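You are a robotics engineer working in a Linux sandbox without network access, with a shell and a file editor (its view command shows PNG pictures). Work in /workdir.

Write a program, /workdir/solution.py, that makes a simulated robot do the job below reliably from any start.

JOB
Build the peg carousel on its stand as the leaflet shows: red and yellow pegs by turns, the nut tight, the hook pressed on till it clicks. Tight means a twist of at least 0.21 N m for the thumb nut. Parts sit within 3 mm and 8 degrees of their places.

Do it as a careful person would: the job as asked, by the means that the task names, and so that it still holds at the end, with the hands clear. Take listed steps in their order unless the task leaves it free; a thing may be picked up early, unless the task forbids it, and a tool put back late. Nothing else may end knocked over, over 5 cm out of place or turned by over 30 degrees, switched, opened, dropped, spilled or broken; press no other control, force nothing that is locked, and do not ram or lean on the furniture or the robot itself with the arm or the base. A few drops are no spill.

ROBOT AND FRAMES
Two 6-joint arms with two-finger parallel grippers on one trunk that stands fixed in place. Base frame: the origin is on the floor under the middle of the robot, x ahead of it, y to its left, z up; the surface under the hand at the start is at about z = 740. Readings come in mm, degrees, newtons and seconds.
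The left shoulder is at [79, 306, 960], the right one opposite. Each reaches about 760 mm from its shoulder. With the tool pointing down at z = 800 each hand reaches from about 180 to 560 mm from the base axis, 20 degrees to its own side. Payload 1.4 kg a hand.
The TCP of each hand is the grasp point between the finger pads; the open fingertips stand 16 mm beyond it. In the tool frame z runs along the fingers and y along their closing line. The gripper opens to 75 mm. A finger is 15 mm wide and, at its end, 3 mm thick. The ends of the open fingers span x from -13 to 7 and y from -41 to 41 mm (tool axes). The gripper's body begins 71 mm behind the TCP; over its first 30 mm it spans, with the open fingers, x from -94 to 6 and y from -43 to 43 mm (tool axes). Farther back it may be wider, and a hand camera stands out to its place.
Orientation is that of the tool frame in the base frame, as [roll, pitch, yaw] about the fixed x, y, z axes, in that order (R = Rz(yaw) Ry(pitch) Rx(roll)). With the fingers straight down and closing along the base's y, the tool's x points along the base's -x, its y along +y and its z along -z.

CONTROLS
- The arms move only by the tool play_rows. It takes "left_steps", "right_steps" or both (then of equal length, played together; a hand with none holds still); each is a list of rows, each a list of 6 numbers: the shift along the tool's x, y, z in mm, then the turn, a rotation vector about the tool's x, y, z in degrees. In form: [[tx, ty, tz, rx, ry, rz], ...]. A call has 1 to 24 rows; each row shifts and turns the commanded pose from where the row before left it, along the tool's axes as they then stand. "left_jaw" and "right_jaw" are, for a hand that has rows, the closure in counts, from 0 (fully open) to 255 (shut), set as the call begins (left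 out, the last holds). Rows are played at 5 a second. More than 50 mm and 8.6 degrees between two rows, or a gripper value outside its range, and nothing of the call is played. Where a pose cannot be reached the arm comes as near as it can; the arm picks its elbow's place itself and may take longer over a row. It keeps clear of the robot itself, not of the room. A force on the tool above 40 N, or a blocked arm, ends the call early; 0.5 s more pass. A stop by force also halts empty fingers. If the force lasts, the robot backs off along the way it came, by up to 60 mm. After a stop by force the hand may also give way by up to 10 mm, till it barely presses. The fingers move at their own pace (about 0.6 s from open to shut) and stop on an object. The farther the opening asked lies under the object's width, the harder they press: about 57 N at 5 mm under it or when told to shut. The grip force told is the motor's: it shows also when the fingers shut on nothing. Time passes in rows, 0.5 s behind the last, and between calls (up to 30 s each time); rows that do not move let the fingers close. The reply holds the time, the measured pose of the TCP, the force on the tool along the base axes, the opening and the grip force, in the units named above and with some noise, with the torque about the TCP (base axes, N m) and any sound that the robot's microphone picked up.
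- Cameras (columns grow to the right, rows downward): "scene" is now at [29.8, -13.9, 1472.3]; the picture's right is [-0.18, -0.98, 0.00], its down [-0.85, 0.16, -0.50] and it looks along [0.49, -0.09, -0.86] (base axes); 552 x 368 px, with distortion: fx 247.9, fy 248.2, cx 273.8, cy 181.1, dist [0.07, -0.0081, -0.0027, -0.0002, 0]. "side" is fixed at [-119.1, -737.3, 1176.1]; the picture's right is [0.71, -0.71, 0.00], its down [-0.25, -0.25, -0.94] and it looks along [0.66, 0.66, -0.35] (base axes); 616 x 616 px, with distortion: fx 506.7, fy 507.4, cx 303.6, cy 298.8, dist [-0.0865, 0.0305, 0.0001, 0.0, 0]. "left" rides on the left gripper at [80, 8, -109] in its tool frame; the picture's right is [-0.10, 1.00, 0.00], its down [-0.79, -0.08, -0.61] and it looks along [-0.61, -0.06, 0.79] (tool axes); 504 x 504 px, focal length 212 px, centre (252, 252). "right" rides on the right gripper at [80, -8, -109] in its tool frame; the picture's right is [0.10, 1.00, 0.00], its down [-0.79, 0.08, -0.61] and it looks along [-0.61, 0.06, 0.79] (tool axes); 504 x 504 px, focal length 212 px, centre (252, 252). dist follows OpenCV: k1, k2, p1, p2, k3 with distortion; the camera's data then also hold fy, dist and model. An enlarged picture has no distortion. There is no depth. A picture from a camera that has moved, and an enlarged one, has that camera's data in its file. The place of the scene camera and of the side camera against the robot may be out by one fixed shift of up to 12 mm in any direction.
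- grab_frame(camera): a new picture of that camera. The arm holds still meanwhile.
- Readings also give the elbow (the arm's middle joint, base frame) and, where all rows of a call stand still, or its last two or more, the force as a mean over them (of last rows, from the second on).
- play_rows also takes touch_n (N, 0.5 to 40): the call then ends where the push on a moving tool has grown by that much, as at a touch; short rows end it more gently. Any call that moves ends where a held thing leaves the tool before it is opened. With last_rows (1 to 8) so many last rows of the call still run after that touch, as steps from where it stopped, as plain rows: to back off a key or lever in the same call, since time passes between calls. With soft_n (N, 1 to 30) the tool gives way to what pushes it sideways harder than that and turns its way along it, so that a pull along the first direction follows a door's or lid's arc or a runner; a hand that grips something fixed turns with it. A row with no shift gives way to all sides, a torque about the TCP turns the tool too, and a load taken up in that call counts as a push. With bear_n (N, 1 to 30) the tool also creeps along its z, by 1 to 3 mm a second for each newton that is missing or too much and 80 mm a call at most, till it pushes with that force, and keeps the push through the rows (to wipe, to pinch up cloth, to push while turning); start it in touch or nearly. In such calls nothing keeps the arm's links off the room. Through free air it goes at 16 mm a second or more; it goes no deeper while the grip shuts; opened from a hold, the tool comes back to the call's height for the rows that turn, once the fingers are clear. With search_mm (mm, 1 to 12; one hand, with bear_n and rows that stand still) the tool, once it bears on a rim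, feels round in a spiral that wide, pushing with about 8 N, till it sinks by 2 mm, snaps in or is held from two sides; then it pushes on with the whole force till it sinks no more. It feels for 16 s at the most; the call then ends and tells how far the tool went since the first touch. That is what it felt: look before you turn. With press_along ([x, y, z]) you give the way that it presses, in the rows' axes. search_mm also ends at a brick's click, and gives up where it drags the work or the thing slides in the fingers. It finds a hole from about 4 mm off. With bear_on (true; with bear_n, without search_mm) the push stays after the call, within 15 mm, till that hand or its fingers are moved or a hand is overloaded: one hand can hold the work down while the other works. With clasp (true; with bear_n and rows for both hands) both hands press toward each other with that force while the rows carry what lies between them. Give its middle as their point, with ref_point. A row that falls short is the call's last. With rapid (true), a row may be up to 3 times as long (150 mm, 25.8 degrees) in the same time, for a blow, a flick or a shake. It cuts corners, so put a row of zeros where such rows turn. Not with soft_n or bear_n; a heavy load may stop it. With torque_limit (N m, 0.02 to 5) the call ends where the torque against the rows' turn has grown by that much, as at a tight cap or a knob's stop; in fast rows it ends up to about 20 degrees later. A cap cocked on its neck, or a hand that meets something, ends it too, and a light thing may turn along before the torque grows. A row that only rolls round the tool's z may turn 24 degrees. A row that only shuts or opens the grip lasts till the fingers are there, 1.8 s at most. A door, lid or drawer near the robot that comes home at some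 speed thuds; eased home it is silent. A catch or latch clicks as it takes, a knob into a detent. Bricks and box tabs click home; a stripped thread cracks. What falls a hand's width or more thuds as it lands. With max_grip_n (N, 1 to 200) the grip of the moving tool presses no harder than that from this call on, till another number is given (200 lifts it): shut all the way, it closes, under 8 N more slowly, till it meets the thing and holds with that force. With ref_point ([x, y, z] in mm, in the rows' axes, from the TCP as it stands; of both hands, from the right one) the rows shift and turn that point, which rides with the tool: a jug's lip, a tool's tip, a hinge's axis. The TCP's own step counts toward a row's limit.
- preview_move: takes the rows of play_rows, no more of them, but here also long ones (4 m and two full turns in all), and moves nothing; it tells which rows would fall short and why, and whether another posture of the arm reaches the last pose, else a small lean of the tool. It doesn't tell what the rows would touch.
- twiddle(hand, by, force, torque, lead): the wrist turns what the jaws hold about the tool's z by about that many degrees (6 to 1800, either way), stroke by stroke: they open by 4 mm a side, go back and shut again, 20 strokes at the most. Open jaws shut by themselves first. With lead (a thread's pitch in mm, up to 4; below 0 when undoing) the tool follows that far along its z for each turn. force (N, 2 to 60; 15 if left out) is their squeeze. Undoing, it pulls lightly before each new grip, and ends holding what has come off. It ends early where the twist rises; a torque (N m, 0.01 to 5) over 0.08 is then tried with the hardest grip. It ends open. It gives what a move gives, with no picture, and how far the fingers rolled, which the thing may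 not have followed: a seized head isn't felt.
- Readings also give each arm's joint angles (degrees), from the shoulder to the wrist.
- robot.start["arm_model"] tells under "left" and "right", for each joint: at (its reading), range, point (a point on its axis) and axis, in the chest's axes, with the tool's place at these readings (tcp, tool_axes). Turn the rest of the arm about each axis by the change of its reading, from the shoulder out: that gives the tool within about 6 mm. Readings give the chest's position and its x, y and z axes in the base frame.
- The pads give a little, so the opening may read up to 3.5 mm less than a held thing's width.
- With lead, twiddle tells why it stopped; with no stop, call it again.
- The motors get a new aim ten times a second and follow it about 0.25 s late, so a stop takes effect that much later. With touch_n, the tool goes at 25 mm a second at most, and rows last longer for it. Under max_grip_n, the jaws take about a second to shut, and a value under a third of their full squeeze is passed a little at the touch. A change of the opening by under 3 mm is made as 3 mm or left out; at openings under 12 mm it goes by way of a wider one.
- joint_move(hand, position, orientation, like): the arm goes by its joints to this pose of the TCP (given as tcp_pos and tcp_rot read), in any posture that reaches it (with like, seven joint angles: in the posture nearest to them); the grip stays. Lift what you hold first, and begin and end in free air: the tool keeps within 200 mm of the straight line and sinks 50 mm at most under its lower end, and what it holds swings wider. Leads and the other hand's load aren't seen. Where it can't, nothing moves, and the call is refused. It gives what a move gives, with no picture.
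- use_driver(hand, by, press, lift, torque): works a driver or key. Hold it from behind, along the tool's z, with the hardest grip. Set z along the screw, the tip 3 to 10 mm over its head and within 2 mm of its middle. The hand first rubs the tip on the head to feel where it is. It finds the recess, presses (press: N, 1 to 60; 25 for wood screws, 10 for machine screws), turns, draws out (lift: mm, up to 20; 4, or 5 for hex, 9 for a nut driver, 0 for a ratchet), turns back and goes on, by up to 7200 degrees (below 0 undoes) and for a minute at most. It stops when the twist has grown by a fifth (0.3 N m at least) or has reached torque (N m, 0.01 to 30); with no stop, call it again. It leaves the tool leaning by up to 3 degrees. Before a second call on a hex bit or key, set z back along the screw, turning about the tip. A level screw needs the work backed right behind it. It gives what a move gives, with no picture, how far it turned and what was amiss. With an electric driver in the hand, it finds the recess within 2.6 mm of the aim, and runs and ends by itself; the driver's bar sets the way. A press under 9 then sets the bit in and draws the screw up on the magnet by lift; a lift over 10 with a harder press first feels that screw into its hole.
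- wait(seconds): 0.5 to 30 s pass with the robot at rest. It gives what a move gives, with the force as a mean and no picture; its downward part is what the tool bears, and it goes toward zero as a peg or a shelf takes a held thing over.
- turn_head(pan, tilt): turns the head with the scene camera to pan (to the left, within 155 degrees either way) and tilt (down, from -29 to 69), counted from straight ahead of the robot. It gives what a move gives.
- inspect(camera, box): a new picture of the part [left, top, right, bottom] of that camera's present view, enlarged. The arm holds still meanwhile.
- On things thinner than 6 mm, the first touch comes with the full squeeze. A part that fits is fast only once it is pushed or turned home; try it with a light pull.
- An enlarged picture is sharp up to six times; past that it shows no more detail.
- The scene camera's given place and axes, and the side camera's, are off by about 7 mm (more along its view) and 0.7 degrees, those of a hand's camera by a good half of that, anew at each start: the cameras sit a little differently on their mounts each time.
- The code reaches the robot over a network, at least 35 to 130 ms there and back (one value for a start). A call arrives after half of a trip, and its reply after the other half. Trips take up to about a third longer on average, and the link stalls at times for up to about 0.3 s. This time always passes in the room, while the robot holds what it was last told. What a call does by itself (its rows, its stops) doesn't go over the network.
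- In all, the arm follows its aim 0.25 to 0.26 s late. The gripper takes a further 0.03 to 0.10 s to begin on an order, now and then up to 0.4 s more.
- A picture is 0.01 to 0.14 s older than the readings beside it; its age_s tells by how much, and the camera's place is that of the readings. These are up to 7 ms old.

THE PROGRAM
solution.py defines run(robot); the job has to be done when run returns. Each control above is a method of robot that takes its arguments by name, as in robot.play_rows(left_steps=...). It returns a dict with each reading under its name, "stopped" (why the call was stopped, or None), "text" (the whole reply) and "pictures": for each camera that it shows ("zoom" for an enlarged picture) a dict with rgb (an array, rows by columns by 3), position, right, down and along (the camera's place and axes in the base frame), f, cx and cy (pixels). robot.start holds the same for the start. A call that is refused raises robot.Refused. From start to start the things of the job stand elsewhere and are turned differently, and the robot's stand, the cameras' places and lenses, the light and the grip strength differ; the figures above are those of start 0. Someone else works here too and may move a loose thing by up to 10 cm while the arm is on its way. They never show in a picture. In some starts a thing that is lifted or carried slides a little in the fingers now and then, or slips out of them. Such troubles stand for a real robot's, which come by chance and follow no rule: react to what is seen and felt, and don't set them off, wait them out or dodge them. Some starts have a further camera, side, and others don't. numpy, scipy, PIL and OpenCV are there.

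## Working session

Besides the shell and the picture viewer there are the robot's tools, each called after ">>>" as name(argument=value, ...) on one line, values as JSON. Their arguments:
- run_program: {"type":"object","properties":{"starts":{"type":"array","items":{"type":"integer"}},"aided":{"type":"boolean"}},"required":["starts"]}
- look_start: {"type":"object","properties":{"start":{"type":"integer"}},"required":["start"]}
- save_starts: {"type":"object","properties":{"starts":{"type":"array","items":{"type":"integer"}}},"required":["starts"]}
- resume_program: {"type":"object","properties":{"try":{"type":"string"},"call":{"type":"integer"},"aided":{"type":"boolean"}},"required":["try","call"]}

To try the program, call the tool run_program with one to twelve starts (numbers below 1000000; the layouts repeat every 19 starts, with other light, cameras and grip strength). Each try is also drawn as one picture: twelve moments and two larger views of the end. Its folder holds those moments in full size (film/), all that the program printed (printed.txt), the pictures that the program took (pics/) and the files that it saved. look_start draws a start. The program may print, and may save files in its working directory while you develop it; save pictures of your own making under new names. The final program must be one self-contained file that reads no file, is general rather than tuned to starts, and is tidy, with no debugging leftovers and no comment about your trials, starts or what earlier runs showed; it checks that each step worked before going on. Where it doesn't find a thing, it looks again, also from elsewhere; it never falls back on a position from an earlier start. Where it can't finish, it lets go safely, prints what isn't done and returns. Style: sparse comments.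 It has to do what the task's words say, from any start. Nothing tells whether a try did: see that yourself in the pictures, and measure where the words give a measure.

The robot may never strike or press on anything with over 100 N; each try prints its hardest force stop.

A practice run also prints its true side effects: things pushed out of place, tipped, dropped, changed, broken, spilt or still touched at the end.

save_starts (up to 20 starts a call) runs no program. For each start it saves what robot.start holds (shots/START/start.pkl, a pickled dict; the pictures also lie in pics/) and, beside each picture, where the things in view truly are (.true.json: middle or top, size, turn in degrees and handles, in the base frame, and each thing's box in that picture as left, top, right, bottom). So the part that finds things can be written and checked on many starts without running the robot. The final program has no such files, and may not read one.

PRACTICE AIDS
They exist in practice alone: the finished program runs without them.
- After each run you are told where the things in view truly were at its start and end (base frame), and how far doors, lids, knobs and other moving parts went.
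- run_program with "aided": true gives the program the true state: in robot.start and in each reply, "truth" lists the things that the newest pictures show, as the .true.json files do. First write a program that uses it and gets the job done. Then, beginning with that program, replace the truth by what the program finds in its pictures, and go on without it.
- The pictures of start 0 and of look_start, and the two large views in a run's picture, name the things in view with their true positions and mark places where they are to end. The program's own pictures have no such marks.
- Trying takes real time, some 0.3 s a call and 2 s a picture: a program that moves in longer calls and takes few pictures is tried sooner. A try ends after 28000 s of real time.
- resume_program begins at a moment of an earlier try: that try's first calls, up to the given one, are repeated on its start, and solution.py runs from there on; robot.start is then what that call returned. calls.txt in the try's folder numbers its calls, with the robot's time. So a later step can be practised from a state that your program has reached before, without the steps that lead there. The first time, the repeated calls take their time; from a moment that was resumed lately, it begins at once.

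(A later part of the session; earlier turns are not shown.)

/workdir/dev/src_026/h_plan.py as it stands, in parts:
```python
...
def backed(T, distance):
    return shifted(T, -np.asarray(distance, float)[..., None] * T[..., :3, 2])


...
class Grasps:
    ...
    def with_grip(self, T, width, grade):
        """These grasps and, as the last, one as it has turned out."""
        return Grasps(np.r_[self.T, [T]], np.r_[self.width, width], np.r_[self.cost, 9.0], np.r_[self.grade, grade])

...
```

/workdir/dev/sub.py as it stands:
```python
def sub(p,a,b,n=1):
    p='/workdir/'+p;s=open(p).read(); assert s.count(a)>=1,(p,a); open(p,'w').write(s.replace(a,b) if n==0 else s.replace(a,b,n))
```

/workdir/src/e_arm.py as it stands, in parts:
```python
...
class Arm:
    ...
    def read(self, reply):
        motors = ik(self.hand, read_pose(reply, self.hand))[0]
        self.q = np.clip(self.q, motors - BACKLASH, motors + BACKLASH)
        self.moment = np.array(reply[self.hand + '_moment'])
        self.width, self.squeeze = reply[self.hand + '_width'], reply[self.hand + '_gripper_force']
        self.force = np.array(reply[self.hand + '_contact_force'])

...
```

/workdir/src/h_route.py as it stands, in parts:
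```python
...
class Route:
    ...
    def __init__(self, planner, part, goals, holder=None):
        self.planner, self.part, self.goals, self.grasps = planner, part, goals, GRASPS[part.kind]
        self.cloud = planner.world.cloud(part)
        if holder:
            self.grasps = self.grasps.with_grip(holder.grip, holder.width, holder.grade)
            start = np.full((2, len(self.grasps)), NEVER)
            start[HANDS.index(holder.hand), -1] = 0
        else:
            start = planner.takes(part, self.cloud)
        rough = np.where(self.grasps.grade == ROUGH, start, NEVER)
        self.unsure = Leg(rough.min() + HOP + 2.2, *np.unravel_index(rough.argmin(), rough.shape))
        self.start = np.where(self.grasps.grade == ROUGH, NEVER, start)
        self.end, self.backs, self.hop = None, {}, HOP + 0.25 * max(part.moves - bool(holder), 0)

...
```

```bash
cd /workdir; cat src/j_skill.py src/k_fasten.py
```

```text
# ---------------------------------------------------------------- taking parts up and putting them down

GRIP_FORCE, DRAG_FORCE = 40, 4.0
UPTURN = turned(STILL, rot(EX, 180), SHAPES['arm'].solids[0].centre)


def centred(grip, planned):
    """A grip as the closing fingers leave it: square to them and in their middle."""
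    R = swing(grip[:3, 1], planned[:3, 1]) @ grip[:3, :3]
    return pose(R, grip[:3, 3] + planned[:3, 1] * (planned[:3, 1] @ (planned[:3, 3] - grip[:3, 3])))


def squared(grip):
    """The two grips that may come of closing on an arm's bar across its corners, with their grades."""
    middle, closing = SHAPES['arm'].solids[0].centre, grip[:3, 1]
    return [(turned(grip, swing(closing, axis * np.sign(axis @ closing)), middle), grade)
            for axis, grade in ((EY, SURE), (EZ, INTERIM))]


class Handler(Worker):
    """Takes parts up, passes them on, slides them and puts them down."""

    @contextlib.contextmanager
    def trying(self, arm, T):
        """Plans shun a tool pose at which a step ends in trouble."""
        try:
            yield
        except Trouble:
            self.planner.failed[arm.hand].append(T)
            raise

    def examine(self, arm, part):
        """Look closely at a loose part."""
        if self.look(arm).lost:
            raise Trouble(f'the {arm.hand} camera does not find the stand')
        view = self.zoom(arm, round_about(apply(part.T, part.shape.corners), 14))
        others, colour = self.world.bodies(part), COLOURS[part.kind]
        alike = [(shape, T) for shape, T in others if (shape.colour == colour).any()]
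        weight = evidence(view, colour, masked(view, alike + [(shape, view.T @ T) for shape, T in view.blind]))
        shaded = view.shaded(colour)
        fits = [judged(shaded, part.kind, weight, part.T, others, 1.0 - 0.05 * n, n == 0) for n in range(2)]
        fits += [judged(shaded, part.kind, weight, T, others, 0.9) for T in part.rivals]
        if max(fits, key=lambda fit: fit[0])[2] < 0.78:
            sight = unit(part.centre - self.scene.T[:3, 3])
            fits += [judged(shaded, part.kind, weight, shifted(part.T, way * far), others, 0.85)
                     for way in (sight, *part.T[:3, :3].T) if way is sight or abs(way[2]) < 0.7 for far in (-18, -8, 8, 18)]
            fits += [judged(shaded, part.kind, weight, shifted(part.T, sight * far), others, 0.8, False) for far in (-10, 10)]
            fits += [judged(shaded, part.kind, weight, T, others, 0.8) for T in guesses(view, part.kind, weight, view.pixel(part.centre))[:6]]
        _, mean, support, T = max(fits, key=lambda fit: fit[0])
        note('examine', part.kind, 'mean %.2f sup %.2f' % (mean, support), np.argmax([f[0] for f in fits]), offset_from(T, part.T, part.shape.centre), view=view, bodies=[(part.shape, T)])  #DBG
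        if support + mean < 0.7 or support < (0.4 if part.kind == 'nut' else 0.48):
            raise Trouble(f'a {part.kind} is not where it was')
        part.T = part.lay = nearest_twin(part.kind, T, part.T)
        part.rivals = []

    def between_fingers(self, arm, part):
        """Whether a part still lies as it did, now that the open fingers stand round it."""
        view, others = self.hand_view(arm, [132, 132, 372, 372]), self.world.bodies(part)
        shown, whole = (visible_edges(view, part.shape, part.T, hiding, 9999)[1].sum() for hiding in (others, ()))
        return shown < max(0.5 * whole, 12) or self.refit(part, [view], spread(1.5, 2))

    def approach(self, arm, T, opening):
        """Bring a hand to where it looks at a tool pose, with the other hand out of the way."""
        self.park(self.other(arm))
        if abs(arm.width - opening) > 5:
            arm.jaw(opening)
        self.travel(arm, arm.joints(backed(T, LOOK_BACK))[0])

    def close_on(self, arm, T, grasps, g, opening):
        """Shut the fingers on a part that is at pose T."""
        if grasps.grade[g] == ROUGH:
            arm.jaw(0, 6)
        arm.jaw(0, GRIP_FORCE)
        note('grip', 'width %.1f of %.1f' % (arm.width, grasps.width[g]), offset_from(arm.tool(), T @ grasps.T[g], ORIGIN))  #DBG
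        if not -4.5 - 3 * (grasps.grade[g] == ROUGH) < arm.width - grasps.width[g] < 4 or arm.width < 3:
            arm.jaw(opening)
            arm.line(backed(arm.tool(), LOOK_BACK))
            raise Trouble('the fingers missed a part')
        arm.grip, arm.grade = centred(inv(T) @ arm.tool(), grasps.T[g]), grasps.grade[g]

    def pick(self, part, leg):
        """Take a part up. Returns False if it lies otherwise than the plan had it."""
        arm, grasps, cloud = self.arms[leg.hand], GRASPS[part.kind], self.world.cloud(part)
        grasp, width = grasps.T[leg.g], grasps.width[[leg.g]]
        planned = part.T @ grasp
        with self.trying(arm, planned):
            self.approach(arm, planned, min(width[0] + 34, 75))
            self.examine(arm, part)
            T = part.T @ grasp
            T = shifted(T, EZ * np.clip(0.8 - floor_room(T[None], width + OPENINGS[0])[0], 0, 2.0))
            far, turn = gap(planned, T)
            (cost,), (opening,) = self.planner.access(T[None], width, cloud)
            lift, = self.planner.lifts(part, T[None], width, cloud)
            if far > 8 or turn > 12 or cost == NEVER or not lift.any() or arm.joints(T)[1] < 0:
                note('replan', '%.1f %.1f' % (far, turn), cost, lift)  #DBG
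                self.planner.failed[arm.hand].append(planned)
                return False
            arm.jaw(opening)
            arm.line(backed(T, 30), step=8)
            arm.line(T, step=5)
            off = arm.settle(T, near=(1.0, 1.0, 0.8), lean=1.2, tries=12)
            note('at', '%.1f' % off, offset_from(arm.tool(), T, ORIGIN), arm.force)  #DBG
            if off > 3.2 or not self.between_fingers(arm, part):
                arm.line(backed(arm.tool(), LOOK_BACK), step=8)
                raise Trouble(f'the fingers do not get round a {part.kind}')
            self.close_on(arm, part.T, grasps, leg.g, opening)
            arm.held, part.T = part, None
            part.moves += 1
            arm.line(shifted(arm.tool(), lift), step=5)
            self.see_held(arm)
            part.lay = shifted(arm.load(), -lift)
        return True

    def see_held(self, arm, views=None):
        """Find how the part sits in the fingers. Returns whether it was seen."""
        part, tool = arm.held, arm.tool()
        if arm.width < 3:
            raise Trouble(f'a {part.kind} slipped out')
        views = views or [self.zoom(arm, round_about(apply(arm.load(), part.shape.corners), 12))]
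        doubt = doubt_of([2.5, 1.2, 2.5], [1.5, 5, 1.5], tool)
        if part.kind == 'hook':
            spin = np.r_[ORIGIN, 8 * arm.load()[:3, 2]]
            doubt += np.outer(spin, spin)
        grips = squared(arm.grip) if arm.grade == ROUGH else [(arm.grip, arm.grade)]

        def near(T, scale):
            return self.locate(views, part.shape, T, scale * doubt, lambda _: self.world.bodies())

        fits = [(*near(tool @ inv(grip), 1), grade) for grip, grade in grips]
        support, T, seen, grade = max(fits, key=lambda fit: fit[0])
        if support < 0.58:
            slid = near(T, 8)
            fits.append(slid)  #DBG
            if slid[0] > support + 0.08:
                support, T, seen = slid
        # From above, an arm that lies on its back looks much like one that doesn't.
        if part.kind == 'arm' and min((met for _, met, shown in seen if shown > 0.3), default=0) < 0.68:
            upturned = near(T @ UPTURN, 3)
            fits.append(upturned)  #DBG
            if upturned[0] > max(support + 0.08, 0.6):
                (support, T, seen), part.lay = upturned, part.lay @ UPTURN
        note('held', part.kind, ['%.2f' % f[0] for f in fits], to_vec(inv(tool) @ T @ arm.grip), *['%.2f %.1f' % f[1:] for f in seen], views=views, bodies=[(part.shape, T)])  #DBG
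        if support > 0.4:
            arm.grip, arm.grade = inv(T) @ tool, grade
        return support > 0.4

    def hand_over(self, giver, leg):
        """Pass the held part to the other hand, which is returned."""
        taker, part = self.other(giver), giver.held
        grasps, g = GRASPS[part.kind], leg.detail
        opening = grasps.width[g] + 14
        self.park(taker)
        with self.trying(taker, leg.target @ grasps.T[g]):
            self.travel(giver, giver.joints(leg.target @ giver.grip)[0])
            self.look(giver)
            self.see_held(giver)
            T = giver.load()
            taker.jaw(opening + 20)
            self.travel(taker, taker.joints(backed(T @ grasps.T[g], LOOK_BACK))[0])
            self.look(taker)
            for back, doubt in ((22, doubt_of(3.5, 3)), (0, doubt_of(2, 2))):
                near = self.zoom(taker, round_about(apply(T, part.shape.corners), 10))
                near.others = []
                support, X, _ = self.locate([near], part.shape, T, doubt, lambda X: gripper_bodies(X @ giver.grip, giver.width))
                note('offer', '%.2f' % support, offset_from(X, T, part.shape.centre), view=near, bodies=[(part.shape, X)] + gripper_bodies(X @ giver.grip, giver.width))  #DBG
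                if support < 0.35 or giver.width < 3:
                    taker.line(backed(taker.tool(), 30))
                    raise Trouble('a hand does not see what the other offers')
                T = X
                taker.jaw(opening)
                taker.line(backed(T @ grasps.T[g], back), step=5)
            taker.settle(T @ grasps.T[g], near=(1.2, 1.2, 1.2), lean=1.5, tries=8)
            self.close_on(taker, T, grasps, g, opening)
        giver.jaw(giver.width + 12)
        giver.held, taker.held, part.passed = None, part, True
        giver.line(backed(giver.tool(), LOOK_BACK), step=7)
        self.park(giver)
        self.see_held(taker)
        return taker

    def release(self, arm, T, place=None):
        part = arm.held
        arm.jaw(arm.width + 9)
        part.T, part.lay, part.place, part.passed, arm.held = T, T, place, False, None
        arm.line(backed(arm.tool(), LOOK_BACK - 10), step=7)

    def put_down(self, arm, target):
        """Lay the held part on the mat."""
        kind = arm.held.kind
        self.park(self.other(arm))
        with self.trying(arm, target @ arm.grip):
            self.travel(arm, arm.joints(shifted(target, EZ * 30) @ arm.grip)[0])
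            self.look(arm)
            self.see_held(arm)
            T = shifted(target, EZ * 0.5) @ arm.grip
            arm.line(shifted(T, EZ * max(-floor_room(T[None], arm.width + 9)[0], 0)), step=4)
            self.release(arm, target)
        if not steady(kind, target):
            self.survey()

    def slide(self, part, hand, T, shift):
        """Slide a part with the tips of the shut fingers, which first touch it at pose T."""
        arm, touch, pushing = self.arms[hand], inv(part.T) @ T, part.kind != 'cover'
        run_up = -RUN_UP * unit(shift) if pushing else 3 * EZ
        self.planner.failed[hand].append(T)
        self.approach(arm, shifted(T, run_up), 40)
        self.examine(arm, part)
        moved = apply(part.T @ touch, TIP * EZ) - apply(T, TIP * EZ)
        if np.linalg.norm(moved) > (3 if pushing else 7):
            return
        # Between fixed things the fingers keep to their planned line.
        T = shifted(T, (moved @ unit(shift)) * unit(shift) if pushing else moved)
        arm.jaw(0, 10)
        arm.line(backed(shifted(T, run_up), 12), step=7)
        arm.line(shifted(T, run_up), step=4)
        arm.settle(shifted(T, run_up), TIP * EZ, near=(1.2, 1.2, 0.8), lean=1.5, tries=4)
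        along = np.r_[np.zeros(3), np.linspace(0, 1, int(np.linalg.norm(shift) / 4) + 2)]
        path = arm.joints(shifted(np.array([T] * len(along)), along[:, None] * shift))[0]
        arm.follow([q + arm.lead(q, TIP * EZ, -EZ * DRAG_FORCE * min(n / 3, not pushing)) for n, q in enumerate(path)],
                   free=False, touch_n=15)
        note('slid', offset_from(arm.tool(), shifted(T, shift), TIP * EZ), arm.force)  #DBG
        arm.line(shifted(arm.tool(), -3 * unit(shift) if pushing else 6 * EZ), step=3)
        arm.line(backed(arm.tool(), LOOK_BACK), step=7)
        part.T = part.lay = shifted(part.T, shift)
        self.survey()


# ---------------------------------------------------------------- fitting parts

# The point of a part that goes in first, how far it goes in, and how well it has to be aimed.
MATE = {'arm': (0, 0, -10.4), 'red': (0, 0, -50), 'yellow': (0, 0, -50), 'cover': (0, 0, 0), 'nut': (0, 0, 0), 'hook': (0, 0, 0)}
ENTRY = {'arm': 10.4, 'red': 50.2, 'yellow': 50.2, **{kind: STUD_TOP - z for kind, z in STACK.items()}}
SLACK = {'arm': 0.35, 'red': 0.7, 'yellow': 0.7, 'cover': 0.45, 'nut': 0.45, 'hook': 0.4}
# A part feels for its hole on a line through it: how far out, how high over the rim, and the push outward and up.
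SWEEP = np.array([(-2, 2.5, 0, 0), (-2, 1.2, 0, 0), (-2, 0, 0, 0), (-2, -0.8, 0, -1.5), (-2, -0.8, 0.5, -3), (-1.2, -0.8, 1.2, -3.5),
                  (-0.4, -0.8, 1.2, -3.5), (0.4, -0.8, 1.2, -3.5), (1.2, -0.8, 1.2, -3.5), (2, -0.8, 1.2, -3.5)])
DIP = np.array([(0, high, 0, 0) for high in np.linspace(2.5, -7.5, 7)])
# How high over its place a part stays till it is screwed or pressed home.
PROUD = {'nut': 8.7, 'hook': 3.0}
PITCH, TWIST, WRIST_FRICTION = 1.5, 0.29, 0.08


def nut_grip(tilt):
    """A grip that keeps the fingertips above the nut's underside."""
    R = rot(EY, tilt) @ DOWN
    return pose(R, [0, 0, 2.2 + 6 * abs(R[2, 0])] - R @ [1, 0, TIP])


def angles(first, last):
    return np.linspace(first, last, int(abs(last - first) / 8) + 2)[1:]


class Fitter(Handler):
    """Fits parts to the carousel, screws the nut down and presses the hook home."""

    def seat(self, place, seat):
        """Where a pose on the ideal carousel lies on the real one. A seat with no place is one in the rack."""
        base = self.socket(place)
        return (base.T @ inv(PLACES['arm'][base.place][0]) if base else self.world.hub if place else STILL) @ seat

    def sight(self, eyes, place, seat):
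        """Look at the part in the last of some hands and at its place. Returns the tool's pose for the part to sit there."""
        arm = eyes[-1]
        part = arm.held
        mouth = apply(self.seat(place, seat), MATE[part.kind]) + EZ * ENTRY[part.kind]
        views = self.anchored(eyes, place, np.r_[apply(arm.load(), part.shape.corners), round_about(mouth, 12)], [(part.shape, arm.load())])
        if not self.see_held(arm, views):
            raise Trouble(f'a {part.kind} is not seen in the fingers')
        return self.seat(place, seat) @ arm.grip

    def hover(self, arm, place, seat):
        """Bring the held part over its place, and the other hand to watch. Returns the hands that see it."""
        part, other, T = arm.held, self.other(arm), self.seat(place, seat)
        self.park(other)
        q, margin = arm.joints(shifted(np.array([T] * 3), np.c_[HOVER[part.kind] + np.array([20, 10, 0])] * EZ) @ arm.grip)
        self.travel(arm, q[np.r_[margin[:2] > 1, True].argmax()])
        self.see_held(arm)
        q, margin = arm.joints(shifted(T, EZ * HOVER[part.kind]) @ arm.grip)
        if margin > 0 and self.room(arm, q[None])[0] > 2:
            arm.line(arm.tool(q))
        self.look(arm)
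        mouth = apply(T, MATE[part.kind]) + EZ * ENTRY[part.kind]
        points = np.r_[apply(arm.load(), SKINS[part.shape][::30]), round_about(mouth + 8 * EZ, 5)]
        watched = self.watch(other, points, self.world.bodies(), mouth - (arm.tool() @ arm.mount)[:3, 3])
        return [other, arm][not watched:]

    def lower(self, eyes, place, seat, target, drop):
        """Try the held part in its place, and lower it to the end if it goes in. Returns whether it did, and its height."""
        arm = eyes[-1]
        kind = arm.held.kind

        def off(T):
            return offset_from(arm.tool(), T, apply(inv(arm.grip), MATE[kind]))[:3]

        point, steps, axes = apply(inv(arm.grip), MATE[kind]), DIP if kind in PEGS else SWEEP, np.array([arm.outward(target), EZ])
        path = shifted(np.array([target] * len(steps)), steps[:, :2] @ axes + ENTRY[kind] * EZ)
        arm.line(path[0], step=4)
        left = arm.settle(path[0], point, near=(0.9, SLACK[kind], 1.2), lean=0.8)
        e0 = offset_from(arm.tool(), path[0], point)  #DBG
        if left > 6:
            note('held back', e0)  #DBG
            return False, off(target)[2]
        arm.follow([q + arm.lead(q, point, push @ axes) for q, push in zip(arm.joints(path[1:])[0], steps[1:, 2:])], free=False)
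        e1 = offset_from(arm.tool(), target, point)  #DBG
        target = self.sight(eyes, place, seat)
        note('enter', place, 'left %.1f' % left, 'q2 %.0f' % arm.q[2], axes[0][:2], e0[:3], e1[:3], offset_from(arm.tool(), target, apply(inv(arm.grip), MATE[kind])), arm.force)  #DBG
        if off(target)[2] > ENTRY[kind] - 2.5 or np.hypot(*off(target)[:2]) > 6:
            return False, off(target)[2]
        arm.line(shifted(target, EZ * (drop if kind in PEGS else -2.0)), step=3, free=False)
        if abs(off(target)[2] - drop) > 2.5:
            target = self.sight(eyes, place, seat)
        note('down', offset_from(arm.tool(), target, apply(inv(arm.grip), MATE[kind])), arm.force)  #DBG
        return off(target)[2] < PROUD.get(kind, drop) + 4.5 and np.hypot(*off(target)[:2]) < 6, off(target)[2]

    def fit(self, arm, place, seat, drop):
        """Put the held part in its place, let go and see that it sits. Returns False if its grip won't do for that."""
        part, planned = arm.held, self.seat(place, seat) @ arm.grip
        with self.trying(arm, planned):
            eyes = self.hover(arm, place, seat)
            for attempt in range(7):
                target = self.sight(eyes, place, seat)
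                low = shifted(target, EZ * drop)[None]
                if gripper_room(low, arm.width, self.world.cloud())[0] < 0 or arm.joints(low)[1] < 0 or gap(planned, target)[1] > 25:
                    note('poor grip', gap(planned, target), gripper_room(low, arm.width, self.world.cloud()), arm.joints(low)[1])  #DBG
                    self.planner.failed[arm.hand].append(target)
                    arm.line(shifted(arm.tool(), EZ * 12))
                    return False
                search = SLACK[part.kind] * min(attempt // 2, 2) * (rot(EZ, 137.5 * attempt) @ EX)
                entered, high = self.lower(eyes, place, seat, shifted(target, search), drop)
                if entered:
                    break
                arm.line(shifted(arm.tool(), EZ * (ENTRY[part.kind] + 5 - min(high, ENTRY[part.kind]))), step=2)
            else:
                raise Trouble(f'a {part.kind} does not go in')
            if part.kind == 'hook':
                part.fast = self.press_home(arm)
            self.release(arm, shifted(self.seat(place, seat), EZ * high * (part.kind == 'nut')), place)
            if not self.sits(part, eyes):
                raise Trouble(f'a {part.kind} does not sit')
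        return True

    def bear(self, arm, point, forces):
        """Bear down with a point of the tool, with each of some forces in turn."""
        lead = arm.lead(arm.q, point, -EZ)
        arm.play([arm.q + lead * f + np.where(lead > 0, arm.lag[1], arm.lag[0]) * np.minimum(np.abs(lead) * f, 1) for f in forces])

    def press_home(self, arm):
        """Press the held hook down. Returns whether it clicked."""
        point, heard = inv(arm.grip)[:3, 3], self.rig.clicks
        T0 = arm.tool()  #DBG
        with contextlib.suppress(Trouble):
            for force in range(6, 34, 3):
                self.bear(arm, point, [force - 2, force - 1, force])
                note('press', force, offset_from(arm.tool(), T0, point), arm.force, arm.moment)  #DBG
                if self.rig.clicks > heard:
                    break
            self.bear(arm, point, [force * 0.6, force * 0.3, 0])
        return self.rig.clicks > heard

    def best_stroke(self):
        """The hand and grip that turn the nut farthest in one go, with the first and the last angle."""
        yaws, cloud, best = np.arange(-360.0, 360, 5), self.world.cloud(), (-NEVER, None)
        for arm in self.arms.values():
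            for tilt in np.arange(-45, 46, 5):
                T = pose(rot(EZ, yaws), apply(self.world.hub, EZ * STACK['nut'])) @ nut_grip(tilt)
                q, margin = arm.joints(T)
                fine = (margin > 5) & (arm.joints(shifted(T, 40 * EZ))[1] > 0) & (self.world.wrist_room(arm.hand, q) > 15)
                if fine.any():
                    fine[fine] = gripper_room(shifted(T[fine], 6 * EZ), 46, cloud) > 3
                for first, last in np.flatnonzero(np.diff(np.r_[0, fine, 0])).reshape(-1, 2):
                    failures = sum(unlike(T[first:last], X).min() < 0.5 for X in self.planner.failed[arm.hand])
                    worth = min(yaws[last - 1] - yaws[first], 190) - abs(tilt) - 2 * max(50 - q[last - 1, 2], 0) - 40 * failures
                    if last - first > 6:
                        best = max(best, (worth, (arm, nut_grip(tilt), yaws[last - 1], yaws[first])), key=lambda b: b[0])
        if best[1] is None:
            raise Trouble('no hand can turn the nut')
        return best[1]

    def see_nut(self, arm, nut):
        """Find how high the nut is on the stud. Returns whether it was seen."""
        self.look(arm)
        seen = self.refit(nut, [self.zoom(arm, round_about(nut.centre, 20))], spread([1, 1, 3], 1))
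        nut.T = pose(None, nut.T[:3, 3])
        return seen

    def tighten(self, nut):
        """Run the nut down with a light grip, then twist it tight in small steps."""
        arm, grip, first, last = self.best_stroke()
        note('stroke', arm.hand, to_vec(grip), first, last)  #DBG

        def at(yaws, sink=0.0):
            return shifted(pose(rot(EZ, yaws), nut.T[:3, 3]) @ grip, np.multiply.outer(-np.asarray(sink), EZ))

        self.park(self.other(arm))
        with self.trying(arm, at(first)):
            arm.jaw(46)
            self.travel(arm, arm.joints(at(first, -30))[0])
            self.see_nut(arm, nut)
            arm.line(at(first), step=5)
            force, before, unseen, stiff = 40, np.inf, 0, False
            for _ in range(60):
                unseen = 0 if self.see_nut(arm, nut) else unseen + 1
                left = nut.T[2, 3] - STACK['nut']
                firm, before = stiff or left < 1.0 or (left < 1.8 and before - left < 0.15), left
                if unseen > 2 or not any(arm.settle(at(first), near=(1.0, 1.0, 0.7), lean=1.0) < most for most in (1.5, 2.5, 3.5)):
                    raise Trouble('the fingers do not get round the nut')
                e0 = offset_from(arm.tool(), at(first), ORIGIN)  #DBG
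                arm.jaw(0, force if firm else 10)
                note('regrip', 'gap %.2f' % left, firm, e0, offset_from(arm.tool(), at(first), ORIGIN), arm.width, arm.squeeze)  #DBG
                if firm:
                    twist, end = self.twist(arm, at, first, last)
                    force = min(force + 10, 80) if twist > 0.12 else force
                else:
                    twist, (stiff, end) = 0, self.spin(arm, at, first, max(last, first - (left - 0.4) / PITCH * 360))
                arm.jaw(46)
                if twist >= TWIST:
                    arm.line(shifted(arm.tool(), 30 * EZ), step=6)
                    for part in self.world.parts:
                        part.fast |= bool(part.place)
                    return
                nut.T = shifted(nut.T, -EZ * min((first - end) / 360 * PITCH, max(left, 0)))
                arm.follow(arm.joints(at(angles(end, first), -1.0))[0])
            raise Trouble('the nut does not get tight')

    def spin(self, arm, at, first, last):
        """Turn the lightly gripped nut in one go. Returns whether it was too stiff for that, and the angle reached."""
        yaws = angles(first, last)
        path = arm.joints(at(yaws, (first - yaws) / 360 * PITCH))[0]
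        try:
            arm.follow([q + arm.lead(q, ORIGIN, -2.0 * EZ) for q in path], free=False)
        except Trouble:
            return True, yaws[np.abs(path - arm.q).sum(1).argmin()]
        note('turned', first - last, offset_from(arm.tool(), at(last), ORIGIN), arm.force, arm.moment, arm.width)  #DBG
        return False, last

    def twist(self, arm, at, yaw, last):
        """Turn the gripped nut step by step. Returns the twist that it stood, beyond the wrist's friction, and the angle."""
        felt, most = [0.0, 0.0], 0.0
        while yaw > last + 3 and most < TWIST and most - max(felt[-4:]) < 0.08:
            yaw = max(yaw - (10 if max(felt[-2:]) < 0.1 and len(felt) > 4 else 3.5), last)
            try:
                arm.follow([arm.joints(at(yaw))[0]], free=False)
            except Trouble:
                return max(most, 0.15), yaw
            felt.append(arm.moment[2] - WRIST_FRICTION)
            most = max(most, np.mean(felt[-3:]))
            note('twist', yaw, '%.2f' % felt[-1], offset_from(arm.tool(), at(yaw), ORIGIN), arm.width)  #DBG
        return most, yaw
```

```bash
cd /workdir; export OMP_NUM_THREADS=1; python3 - <<'E'
exec(open('/workdir/dev/sub.py').read())
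sub('src/h_route.py',"self.grasps.with_grip(holder.grip, holder.width, holder.grade)","self.grasps.with_grip(backed(holder.grip, 1.0), holder.width + 1.5, holder.grade)")
E
(python3 dev/p4.py 9 12 16 > /tmp/p4a.txt 2>&1 &) ; python3 dev/p4.py 2 14 11 > /tmp/p4b.txt 2>&1; sleep 20; cat /tmp/p4a.txt /tmp/p4b.txt
```

```text
load 4.406707048416138 {'arm': 9804, 'red': 1969, 'cover': 2565, 'nut': 4992, 'hook': 4932, 'yellow': 1969} {'arm': 586, 'red': 464, 'yellow': 464, 'cover': 978, 'nut': 247, 'hook': 739} 5303
9 55s  |redR3.5H |hooR7.5S |armL2.5F11 |armL3.7S |armR1.9F1 |armL0.9F3 |armL3.7S |armR0.9F9 |armL3.3PF7 |armL5.3?S |armL0.4F5 |covR1.4F0 |nutR3.9F0 |hooL2.7F0 |yelR0.4F7 |yelR2.2F11 |redR1.1F9 |redR1.0F5 |redL2.4F1 |yelR5.5H |yelL2.3F3
12 68s  |nutR10.7S |armL1.9F11 |armL3.7S |armR1.9F1 |armL1.2F3 |armR2.7F9 |armL0.9F5 |armL5.3?S |armR0.6F7 |DRAGcover |covR1.8F0 |nutR3.0F0 |DRAGhook |hooR3.5PF0 |yelR0.5F7 |yelL1.4F3 |redR0.9F9 |redR1.1F5 |yelR5.7PPF11 |redR6.0H |redL2.4F1
16 61s  |armL1.9F11 |armL3.5S |armR1.9F1 |armL2.2F3 |armL3.2S |armR0.9F9 |armL3.5S |armR0.4F7 |armL4.9?S |armL0.3F5 |covR1.0F0 |nutR4.1F0 |hooR4.3PF0 |yelR0.6F7 |redR0.8F9 |redR0.8F5 |yelR4.7S |yelL1.3F3 |yelR6.5PPF11 |redR5.7H |redL2.4F1
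load 4.399620532989502 {'arm': 9804, 'red': 1969, 'cover': 2565, 'nut': 4992, 'hook': 4932, 'yellow': 1969} {'arm': 586, 'red': 464, 'yellow': 464, 'cover': 978, 'nut': 247, 'hook': 739} 5303
2 59s  |armL2.1F11 |armL3.6S |armR1.9F1 |armL1.0F3 |armL2.8S |armR0.9F9 |armL1.2F5 |armL4.9?PF7 |covR1.2F0 |nutR3.4F0 |hooR4.1PF0 |yelR0.4F7 |redR0.7F9 |redR1.0F5 |yelL1.5F3 |redR5.4H |redL2.4F1 |yelR5.8PPF11
14 74s  |armL3.3S |armR1.4F1 |armL4.0S |armR2.2F11 |armL2.3F3 |armL3.0S |armR0.9F9 |armL5.0?S |armR0.3F7 |armL6.4?PF5 |covR1.5F0 |redR3.8H |hooR7.5S |nutR3.2F0 |hooR2.2F0 |yelR3.2PF3 |yelR0.8F7 |redR1.4F5 |redR1.5F9 |yelR6.0PPF11 |redR7.3PPPF1
11 69s  |redR3.5H |armL3.2S |armR1.6F1 |armL2.0F11 |armL0.6F3 |armL2.2F9 |armL0.8F5 |armL3.1S |armR0.5F7 |covR1.0F0 |nutR3.2F0 |hooR3.4PF0 |yelR0.4F7 |redR0.7F9 |yelR3.2F11 |redR1.5F5 |redR5.0H |redL2.1F1 |DRAGyellow |yelL3.3F3
```

```bash
cd /workdir; cat src/i_see.py
```

```text
# ---------------------------------------------------------------- looking and moving

PARK = {hand: np.array([side * 95, -10, 105, 80, 0, 0.0]) for hand, side in zip(HANDS, (1, -1))}
LIFTS = [np.zeros(6)] + [a * np.array(v) for a in (5, 10, 16, 24, 34) for v in ((0, -1, 0, 0.6, 0, 0), (0, -1.9, 1.5, 0.4, 0, 0))]
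RISKY = 9.0
# A hand that watches looks past its fingertips.
GAZE = rot(EX, 15) @ EZ
POSTS = np.array([rot(EZ, yaw) @ rot(EY, -tilt) @ DOWN @ rot(EZ, roll) for yaw in range(0, 360, 15)
                  for tilt in range(15, 76, 15) for roll in range(-90, 91, 45)])
SEARCH_SPOTS = np.array([[x, y, 0.0] for x in (-110, 130) for y in (-380, -130, 130, 380)])


def ease(s):
    s = np.clip(s, 0, 1)
    return s * s * (3 - 2 * s)


def round_about(points, margin):
    return (np.reshape(points, (-1, 1, 3)) + block(*[(-margin, margin)] * 3)).reshape(-1, 3)


class Worker:
    """Surveys the table, looks with the hands and moves them about."""

    def __init__(self, robot):
        self.rig = Rig(robot)
        self.arms = self.rig.arms
        self.world = self.planner = self.scene = None
        self.last_seen = []
        self.frame = np.array(robot.start['pictures']['scene']['rgb'].shape[1::-1])
        self.rng = np.random.default_rng(1)

    def other(self, arm):
        return self.arms[OTHER[arm.hand]]

    def begin(self):
        for hand, arm in self.arms.items():
            arm.follow(np.linspace(arm.q, PARK[hand], 17)[1:])
        for pan, tilt in ((0, 57), (20, 52), (-20, 52), (0, 45), (0, 65)):
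            self.rig.call('turn_head', pan=pan, tilt=tilt)
            wide = self.rig.picture('scene', [0, 0, *self.frame])
            kit = find_kit(wide, 749.0)
            if kit is not None:
                break
        else:
            raise Trouble('the stand was not found')
        self.rig.kit = kit
        self.scene = View(wide, inv(kit) @ camera_pose(wide))
        white_balance(self.scene)
        self.survey()
        for arm in self.arms.values():
            self.calibrate(arm)

    def scene_view(self):
        """An enlarged picture of the whole work area from the head."""
        wide = self.rig.picture('scene', [0, 0, *self.frame])
        uv = View(wide, self.scene.T).pixel(block(WORK_X, WORK_Y, (TABLE_Z, 80)))
        low, high, tile = np.maximum(uv.min(0), 0), np.minimum(uv.max(0), self.frame), np.array([120, 80])
        counts = np.ceil((high - low - tile) / (tile - 15)).astype(int) + 1
        corners = [np.linspace(a, b, n).astype(int) for a, b, n in zip(low, high - tile, counts)]
        tiles = [self.rig.picture('scene', [x, y, x + tile[0], y + tile[1]]) for x in corners[0] for y in corners[1]]
        others = self.world.bodies()[2:] if self.world else []
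        view = View(mosaic(wide, tiles), self.scene.T, self.scene.gains, things=others)
        white_balance(view)
        fit_camera(view, [(STAND, STILL)], others, inv(view.T)[:3, 3], [(view.T, spread(8, 1))], [10, 6, 3, 2, 2])
        self.scene = view
        return view

    def survey(self):
        """Park the hands, check what is built and find all loose parts."""
        for arm in self.arms.values():
            self.park(arm)
        view = self.scene_view()
        if self.world is None:
            self.world = World(self.rig.kit, find_clutter(view))
            self.planner = Planner(self.arms, self.world)
        world = self.world
        others = [b for b in world.built() if b[0] is not HUB]
        T, _, support = fit_body([view], HUB, world.hub, [(STILL, spread([1.5, 1.5, 0.05], [0.05, 0.05, 4]))], [8, 4, 2], others)
        note('hub', to_vec(T), support)  #DBG
        if support[0] > 0.4:
            world.move_hub(T)
        doubtful = [p for p in world.parts if p.place and not p.fast and not self.shows(view, p)]
        before, world.parts = [p for p in world.parts if not p.place], [p for p in world.parts if p.place]
        self.find_loose(view, before)
        if doubtful:
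            for part in doubtful:
                self.check(part)
            before += [p for p in doubtful if not p.place]
            world.parts = [p for p in world.parts if p.place]
            self.find_loose(view, before)
        note('survey', [(p.kind, p.centre.round().tolist(), len(p.rivals)) for p in world.parts if not p.place], view=view, bodies=world.bodies())  #DBG

    def find_loose(self, view, before):
        world, hidden = self.world, out_of_bounds(view, self.world.clutter)
        for kind, count in COUNTS.items():
            old = [p for p in before if p.kind == kind]
            found = find_parts(view, kind, count - sum(p.kind == kind for p in world.parts), world.bodies(), hidden, [p.lay for p in old])
            for part in found:
                part.moves = max((p.moves for p in old if np.linalg.norm(apply(p.lay, p.shape.centre) - part.centre) < 25), default=0)
            world.parts += found
        self.last_seen = [apply(p.lay, p.shape.centre) for p in before] + self.last_seen

    def search(self, kinds):
        """Look with the hands for parts that the head doesn't see, first where one was last. Returns whether one was found."""
        world = self.world
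        vacant = [spot for spot in self.last_seen if all(np.linalg.norm(p.centre - spot) > 20 for p in world.loose())]
        for spot in vacant[:3] + list(self.rng.permutation(SEARCH_SPOTS)):
            arm = self.arms[HANDS[int(apply(self.rig.kit, spot)[1] < 0)]]
            posts = (self.outlook(arm, spot, 220, tilt, roll) for tilt in (-15, 0, 15, 30) for roll in self.rng.permutation([-50, 0, 50]))
            q = next((q for q in posts if q is not None), None)
            if q is None:
                continue
            self.park(self.other(arm))
            arm.jaw(75)
            self.travel(arm, q)
            self.look(arm)
            view = self.hand_view(arm, [92, 92, 412, 412])
            hidden = out_of_bounds(view, world.clutter)
            found = [part for kind in kinds for part in
                     find_parts(view, kind, COUNTS[kind] - sum(p.kind == kind for p in world.parts), world.bodies(), hidden)]
            note('search', spot.round(), [(p.kind, p.centre.round().tolist()) for p in found], view=view, bodies=[p.body for p in found])  #DBG
            if found:
                world.parts += found
                return True
        return False

    def shows(self, view, part):
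        """Whether the head sees a part in its place."""
        T, _, support = fit_body([view], part.shape, part.T, [(part.T, spread(1.5, 3))], [5, 2.5], self.world.bodies(part))
        off = np.linalg.norm(view.pixel(apply(T, part.shape.corners)) - view.pixel(apply(part.T, part.shape.corners)), axis=1).max()
        note('shows', part.place, '%.1f px' % off, support)  #DBG
        return support[0] > 0.45 and off < 5

    def check(self, part):
        """Look at a built part with both hands."""
        eyes, across = [], ORIGIN
        for arm in self.arms.values():
            if self.watch(arm, apply(part.T, SKINS[part.shape][::20]), self.world.bodies(part), across):
                eyes.append(arm)
                across = part.centre - (arm.tool() @ arm.mount)[:3, 3]
        self.sits(part, eyes)
        for arm in eyes:
            self.park(arm)

    def sits(self, part, eyes):
        """Whether a part sits in its place, as some hands see it. If not, it counts as loose again."""
        views = self.anchored(eyes, part.place, apply(part.T, part.shape.corners), [part.body], part)
        support, T, _ = self.locate(views, part.shape, part.T, doubt_of([1.5, 1.5, 2.5], 3), lambda _: self.world.bodies(part))
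        off = offset_from(T, part.T, part.shape.centre)
        if part.kind not in ('arm', *PEGS):
            off[5] = 0
        note('sits', part.place, '%.2f' % support, off, views=views, bodies=[(part.shape, T)])  #DBG
        play = 1.4 if part.kind in (*PEGS, 'hook', 'nut') else 1.0
        if support > 0.5 and np.linalg.norm(off[:3]) < 2.0 * play and np.linalg.norm(off[3:]) < 5 * play:
            return True
        part.place, part.fast = None, False
        if support > 0.5:
            part.T = part.lay = T
        return False

    def socket(self, place):
        """The part that takes a peg, or None."""
        return next((p for p in self.world.parts if place and place[0] in PEGS and p.place == ('arm', place[1])), None)

    def anchored(self, eyes, place, points, hiding, *without):
        """Enlarged views of some points and of what bears a place, with their cameras put right against that."""
        world, base = self.world, self.socket(place)
        if not place:
            return [self.zoom(arm, round_about(points, 10)) for arm in eyes]
        if base:
            shape, T, doubt = base.shape, base.T, doubt_of([0.7, 1.0, 0.4], [0.4, 0.4, 1.0], base.T)
        else:
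            shape, T, doubt = HUB, world.hub, doubt_of([0.8, 0.8, 0.1], [0.1, 0.1, 2.0])
        views = [self.zoom(arm, round_about(np.r_[points, apply(T, shape.corners)], 6)) for arm in eyes]
        hiding = hiding + [b for b in world.bodies(base, *without) if b[0] is not HUB or base]
        support, X, fits = self.locate(views, shape, T, doubt, lambda _: hiding, 1.3)
        note('anchor', '%.2f' % support, offset_from(X, T, shape.centre), *[('%.2f %.1f' % f[1:], offset_from(f[0], X, shape.centre)[:3]) for f in fits])  #DBG
        if support > 0.4:
            for view, (seen, met, shown) in zip(views, fits):
                if met > 0.42 and shown > 0.3:
                    view.T = X @ inv(seen) @ view.T
            if base:
                base.T = X
            else:
                world.move_hub(X)
        return views

    def locate(self, views, shape, T, doubt, hiding, error=0.25):
        """The pose near T that suits all views best. Returns its edge support, the pose and each view's own fit."""
        views, best = [view.shaded(shape.solids[0].colour) for view in views], (-NEVER, 0.0, T, [])
        for attempt in range(14 * bool(views)):
            jolt = self.rng.multivariate_normal(np.zeros(6), doubt) * (attempt >= len(views)) * (1 + attempt / 10)
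            first = attempt % len(views)
            X, fits = fuse(views[first:] + views[:first], shape, T, doubt * (1 + 2 * jolt.any()),
                           nudged(T, jolt, apply(T, shape.centre)), hiding, error)
            fits, off = [fits[view] for view in views], offset_from(X, T, shape.centre)
            support, shown = np.array([fit[1:] for fit in fits]).T
            worth = shown @ (support - 0.4) - 0.004 * off @ np.linalg.solve(doubt, off)
            if worth > best[0] + 0.02:
                best = (worth, shown @ support / max(shown.sum(), 0.5), X, fits)
                weakest = support[shown > 0.3].min(initial=1)
            if weakest > 0.75 - attempt / 60:
                break
        return best[1:]

    def refit(self, part, views, info):
        """Fit a part's pose anew, if the views show it well enough."""
        views, px = [view.shaded(COLOURS[part.kind]) for view in views], window(views[-1], part.centre, 1)[2]
        T, _, support = fit_body(views, part.shape, part.T, [(part.T, info)],
                                 np.clip(np.array([4, 2, 1]) * px, 2.5, 20), self.world.bodies(part))
        note('refit', part.kind, support, offset_from(T, part.T, part.shape.centre), view=views[-1], bodies=[(part.shape, T)])  #DBG
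        if support[0] > 0.4:
            part.T = T
        return support[0] > 0.4

    # ---- hand cameras

    def hand_view(self, arm, box=None):
        other, held = self.other(arm), [(a.held.shape, a.load()) for a in self.arms.values() if a.held]
        return View(self.rig.picture(arm.hand, box), arm.tool() @ arm.mount, arm.gains, gripper_bodies(inv(arm.mount), arm.width),
                    gripper_bodies(other.tool(), other.width) + [(CAMERA, other.tool())], self.world.bodies() + held)

    def zoom(self, arm, points):
        """An enlarged picture of some points."""
        f, middle, full = arm.lens
        C = apply(inv(arm.tool() @ arm.mount), points)
        uv = np.clip(f * C[:, :2] / np.maximum(C[:, 2:], 1) + middle, 0, full)
        size = int(np.clip(np.ptp(uv, axis=0).max() + 8, full / 5, full))
        corner = np.clip((uv.min(0) + uv.max(0) - size) / 2, 0, full - size).astype(int)
        return self.hand_view(arm, [*corner, *(corner + size)])

    def look(self, arm):
        """A wide picture from a hand. The stand in it tells where the hand truly is."""
        kit, world = self.rig.kit, self.world
        covariance = arm.cal.expect(arm.q, kit)
        view = self.hand_view(arm)
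        arm.gains = white_balance(view)
        expected, sigma, tcp = view.T, np.sqrt(np.diag(covariance)), inv(arm.mount)[:3, 3]
        doubt = view.f * (np.linalg.norm(sigma[:3]) / 200 + np.radians(np.linalg.norm(sigma[3:])))
        reaches = [r for r in (22, 14, 9) if r < 2 * doubt] + [6, 4, 2.5]
        other, blind, best = self.other(arm), view.blind, (0.0, 0.0, None, None)
        hiding = [p.body for p in world.loose()] + ([(other.held.shape, other.load())] if other.held else [])
        view.blind = blind + ([(arm.held.shape, inv(arm.grip @ arm.mount))] if arm.held else [])
        for attempt in range(16):
            if attempt in (1, 5):
                covariance = arm.cal.expect(arm.q, kit, 2.0 if attempt == 1 else 4.0)
                reaches = [16, 10, 6, 4, 2.5] if attempt == 1 else [28, 18, 12, 6, 4, 2.5]
            jolt = self.rng.multivariate_normal(np.zeros(6), covariance) * (attempt > 1) * (1 + 0.05 * attempt)
            view.T = nudged(expected, jolt, arm.tool()[:3, 3])
            info, support, count = fit_camera(view, world.built(), hiding, tcp, [(expected, np.linalg.inv(covariance))], reaches)
            off = offset_from(view.T, expected, tcp)
            worth = support - 0.003 * max(off @ np.linalg.solve(covariance, off) - 12, 0)
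            if count > 40 and worth > best[0] - 0.02 * (attempt in (1, 5)):
                best = (worth, support, view.T, info)
            if best[0] > 0.68 or doubt < 12 and (count < 30 or attempt > 3 and (best[0] > 0.55 or count < 100)):
                break
        view.located, view.lost = best[0] > 0.5, best[0] <= 0.5 and count > 150
        if view.located:
            arm.cal.learn(arm.q, kit, best[2] @ inv(arm.mount), best[3])
        view.T, view.blind = arm.tool() @ arm.mount, blind
        note('look', arm.hand, 'sup %.2f %.2f n %d tries %d doubt %.0f' % (best[0], best[1], count, attempt, doubt), offset_from(view.T, expected, tcp), view=view, bodies=world.bodies())  #DBG
        return view

    def fit_mount(self, arm):
        """The edge support and the camera's place on the hand, as the fingers in its picture have it."""
        view = self.hand_view(arm, [162, 162, 342, 342])
        view.T, view.blind, view.others, view.things = arm.mount, [], [], []
        grey = view.image.mean(2)
        view.maps[DARK] = ramp(grey, *(np.percentile(grey, [60, 8]) @ [[0.7, 0.3], [0.3, 0.7]])).astype(np.float32)
        fingers, doubt, best = gripper_bodies(STILL, arm.width)[1:], np.array([2.5, 3, 5.5]), (0.0, arm.mount)
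        for attempt in range(14):
            view.T = arm.mount @ pose(None, self.rng.normal(0, doubt) * (attempt > 0))
            support = fit_camera(view, fingers, [], ORIGIN, [(arm.mount, spread(doubt, 0.3, arm.mount))], [32, 24, 14, 8, 4, 3])[1]
            best = max(best, (support, view.T), key=lambda b: b[0])
            if best[0] > 0.86 - 0.02 * attempt and best[0] > 0.72:
                break
        view.T = best[1]  #DBG
        note('mount', arm.hand, to_vec(inv(arm.mount) @ view.T), '%.2f' % best[0], attempt, view=view, bodies=fingers)  #DBG
        return best

    def outlook(self, arm, spot, distance, tilt, roll=0.0):
        """The joints at which a hand's camera looks at a spot, or None."""
        way = spot - apply(inv(self.rig.kit), ARM_BASE[arm.hand])
        R = rot(EZ, np.degrees(np.arctan2(way[1], way[0]))) @ rot(EY, -tilt) @ DOWN @ rot(EZ, roll)
        q, margin = arm.joints(pose(R, spot - R @ arm.mount[:3, 2] * distance))
        return q if margin > 3 and self.room(arm, q[None])[0] > 14 else None

    def calibrate(self, arm):
        side = 1 if arm.hand == 'left' else -1
        if arm.width < 74:
            arm.jaw(75)
        best = (0.0, arm.mount)
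        for x, y, tilt in ((-70, 510, -5), (-120, 500, -15), (20, 520, 0), (-70, 560, 10), (190, 250, 5), (-100, 200, 0), (0, 300, 10)):
            q = self.outlook(arm, np.array([x, side * y, TABLE_Z]), 190, tilt)
            if q is not None and best[0] < 0.72:
                self.travel(arm, q)
                best = max(best, self.fit_mount(arm), key=lambda b: b[0])
        arm.mount = best[1]
        located = 0
        for y, distance, tilt, roll in ((40, 230, 5, 0), (130, 190, 25, 60), (130, 190, 10, -60), (0, 170, 30, 0), (200, 200, 0, 0), (0, 260, 15, 0)):
            q = self.outlook(arm, np.array([-30, side * y, 40]), distance, tilt, roll)
            if q is not None and located < 3:
                self.travel(arm, q)
                located += self.look(arm).located
        if not located:
            raise Trouble(f'the {arm.hand} camera does not find the stand')
        self.park(arm)

    def watch(self, arm, points, hiding, across):
        """Bring a free hand to where it sees some points from the side, crosswise to a way. Returns whether it could."""
        rays = POSTS @ arm.mount[:3, :3] @ GAZE
        n = np.repeat(np.flatnonzero((rays[:, 2] < -0.22) & (rays[:, 2] > -0.75)), 3)
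        rays, distance = rays[n], np.resize([280.0, 360, 450], len(n))
        eyes = points.mean(0) - rays * distance[:, None]
        q, margin = arm.joints(pose(POSTS[n], eyes - POSTS[n] @ arm.mount[:3, 3]))
        cost = (distance / 250 + 8 * (rays[:, 2] + 0.42) ** 2 + 2.5 * (unit(rays * [1, 1, 0]) @ unit(across * [1, 1, 0])) ** 2
                + np.exp(-np.maximum(margin, 0) / 10) + np.abs(q - arm.q).max(1) / 200)
        links = link_points(arm.hand, q)[:, 2:]
        fine = (margin > 6) & ((links[..., 0] > 230) | (np.abs(links[..., 1]) > 280)).all(1)
        order = [n for n in np.argsort(cost) if fine[n]][:250]
        other, ranked = self.other(arm), []
        hiding = hiding + gripper_bodies(other.tool(), other.width) + [(CAMERA, other.tool())]
        for n in np.array(order)[self.room(arm, q[order]) > 19][:70] if order else ():
            if len(ranked) < 3 or cost[n] < min(ranked)[0]:
                hidden = [shape.hides(apply(inv(T), points), apply(inv(T), eyes[n]), 0) for shape, T in hiding]
                hidden += [solid.hides(points, eyes[n]) for solid in self.world.clutter]
                ranked.append((cost[n] + 5 * np.any(hidden, 0).mean(), n))
        for _, n in sorted(ranked)[:3]:
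            note('watch', arm.hand, '%.1f %.1f' % (_, cost[n]), rays[n], distance[n], unit(across))  #DBG
            with contextlib.suppress(Trouble):
                self.travel(arm, q[n])
                self.look(arm)
                return True
        return False

    # ---- free motion

    def room(self, arm, path):
        """The room that a hand and its load have at joint positions."""
        T, cloud, other = arm.tool(path), self.world.cloud(), self.other(arm)
        cloud = np.r_[cloud, gripper_cloud(other.tool(), other.width)]
        if other.held:
            cloud = np.r_[cloud, cloud_of([(other.held.shape, other.load())], 2.0)]
        room = [gripper_room(T, arm.width, cloud), floor_room(T, arm.width), self.world.wrist_room(arm.hand, path),
                arms_apart(arm.hand, path, other.q)]
        if arm.held:
            X = T @ inv(arm.grip)
            P = apply(X, arm.held.shape.corners)
            room += [part_room(arm.held.kind, X, cloud), (P[..., 2] - floor_height(P)).min(1)]
        return np.min(room, 0)

    def escapes(self, arm, q):
        """Straight ways from joint positions to where there is more room, the best first."""
        T, steps = arm.tool(q), np.arange(0, 99, 7.0)
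        ways = np.r_[[EZ if arm.held else -T[:3, 2], -T[:3, 2]], EXITS, unit(COMPASS - 0.2 * EZ)]
        paths, margin = arm.joints(shifted(np.tile(T, (len(ways), len(steps), 1, 1)), ways[:, None] * steps[:, None]))
        room = self.room(arm, paths.reshape(-1, 6)).reshape(margin.shape)
        tightest = np.minimum.accumulate(np.where(margin > min(margin[0, 0], 0) - 0.5, room, -NEVER), 1)
        worth = np.minimum(room, 30) - steps / 20 - np.maximum(min(room[0, 0], 12) - tightest, 0)
        worth[tightest < min(room[0, 0] - 1.5, 4)] = -NEVER
        worth[:, 0], found = -NEVER, []
        worth[0] += 6
        while len(found) < 2 and worth.max() > min(room[0, 0], 30):
            n, last = np.unravel_index(worth.argmax(), worth.shape)
            found.append(paths[n, :last + 1])
            worth[angle(ways, ways[n]) < 45] = -NEVER
        return found

    def way(self, arm, start, goal):
        """The joint path with the least lift that has room, and by how much it falls short of that."""
        s = np.linspace(0, 1, 160)[:, None]
        best = (NEVER, None)
        for lift in LIFTS:
            along = ease((s - 0.12) / 0.76) if lift.any() else s
            path = start + (goal - start) * along + lift * ease(np.minimum(s, 1 - s) / 0.3)
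            path = np.clip(path, np.minimum(LOW, np.minimum(start, goal)), np.maximum(HIGH, np.maximum(start, goal)))
            T = fk(arm.hand, path)
            step = to_vec(inv(T[:-1]) @ T[1:])
            length = np.r_[0, np.cumsum(np.maximum(np.linalg.norm(step[:, :3], axis=1), 5.5 * np.linalg.norm(step[:, 3:], axis=1)))]

            def at(distances):
                return np.array([np.interp(distances, length, joint) for joint in path.T]).T

            d = np.linspace(0, length[-1], int(length[-1] / 12) + 2)
            room = self.room(arm, at(d))
            wanted = np.minimum(14, np.minimum(room[0] + 0.2 * d, room[-1] + 0.2 * d[::-1]) - 1.5)
            short = (wanted - room).max() + RISKY * (room < np.minimum(wanted, 4) - 1.5).any()
            if short < best[0]:
                count = int(length[-1] / 30) + 3
                u = np.arange(1, count + 1) / count
                best = (short, at(length[-1] * (0.45 * u + 0.55 * ease(u))))
            if short <= 0:
                break
        return best

    def route(self, arm, goal):
        """Like way, but where needed with straight ends and through a posture high over the table."""
        best = self.way(arm, arm.q, goal)
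        if best[0] <= 0:
            return best
        outs, ins = (self.escapes(arm, q) + [q[None]] for q in (arm.q, goal))

        def easiest(pairs):
            found = (NEVER, None)
            for out, into in pairs:
                if found[0] > 0:
                    short, path = self.way(arm, out[-1], into[-1])
                    found = min(found, (short, np.r_[out[1:], path, into[-2::-1]]), key=lambda f: f[0])
            return found

        best = min(best, easiest(itertools.product(outs, ins)), key=lambda b: b[0])
        for middle in ((0.0, 95.0, 60.0), (-20.0, 110.0, 60.0), (10.0, 60.0, 70.0), (0.0, 60.0, 30.0)):
            via = np.r_[(arm.q[0] + goal[0]) / 2, middle, 0, (arm.q[5] + goal[5]) / 2][None]
            if best[0] > 0 and self.room(arm, via)[0] > 14:
                first, second = easiest((out, via) for out in outs), easiest((via, into) for into in ins)
                best = min(best, (max(first[0], second[0]), np.r_[first[1], second[1]]), key=lambda b: b[0])
        return best

    def travel(self, arm, goal):
        if np.abs(goal - arm.q).max() < 0.3:
            return
        if (goal < LOW - 3).any() or (goal > HIGH + 3).any():
            raise Trouble('a pose is out of reach')
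        short, path = self.route(arm, goal)
        note('travel', arm.hand, len(path), '%.1f' % short, goal.round())  #DBG
        if short >= RISKY:
            raise Trouble('no free way')
        path = np.r_[[arm.q], path, path[-1:]]
        try:
            arm.follow(path[1:])
            if np.abs(arm.q - np.clip(goal, LOW, HIGH)).max() > 4:
                raise Trouble(f'the {arm.hand} hand is held back')
        except Trouble:
            reached = max(np.abs(path - arm.q).sum(1).argmin(), 1)
            arm.follow(path[max(reached - 2, 0):reached][::-1])
            raise

    def park(self, arm):
        """Take a hand away from the work; if the other one is in its way, that goes first."""
        if np.abs(arm.q - PARK[arm.hand]).max() > 4:
            try:
                self.travel(arm, PARK[arm.hand])
            except Trouble:
                for one in (self.other(arm), arm):
                    self.travel(one, PARK[one.hand])
```

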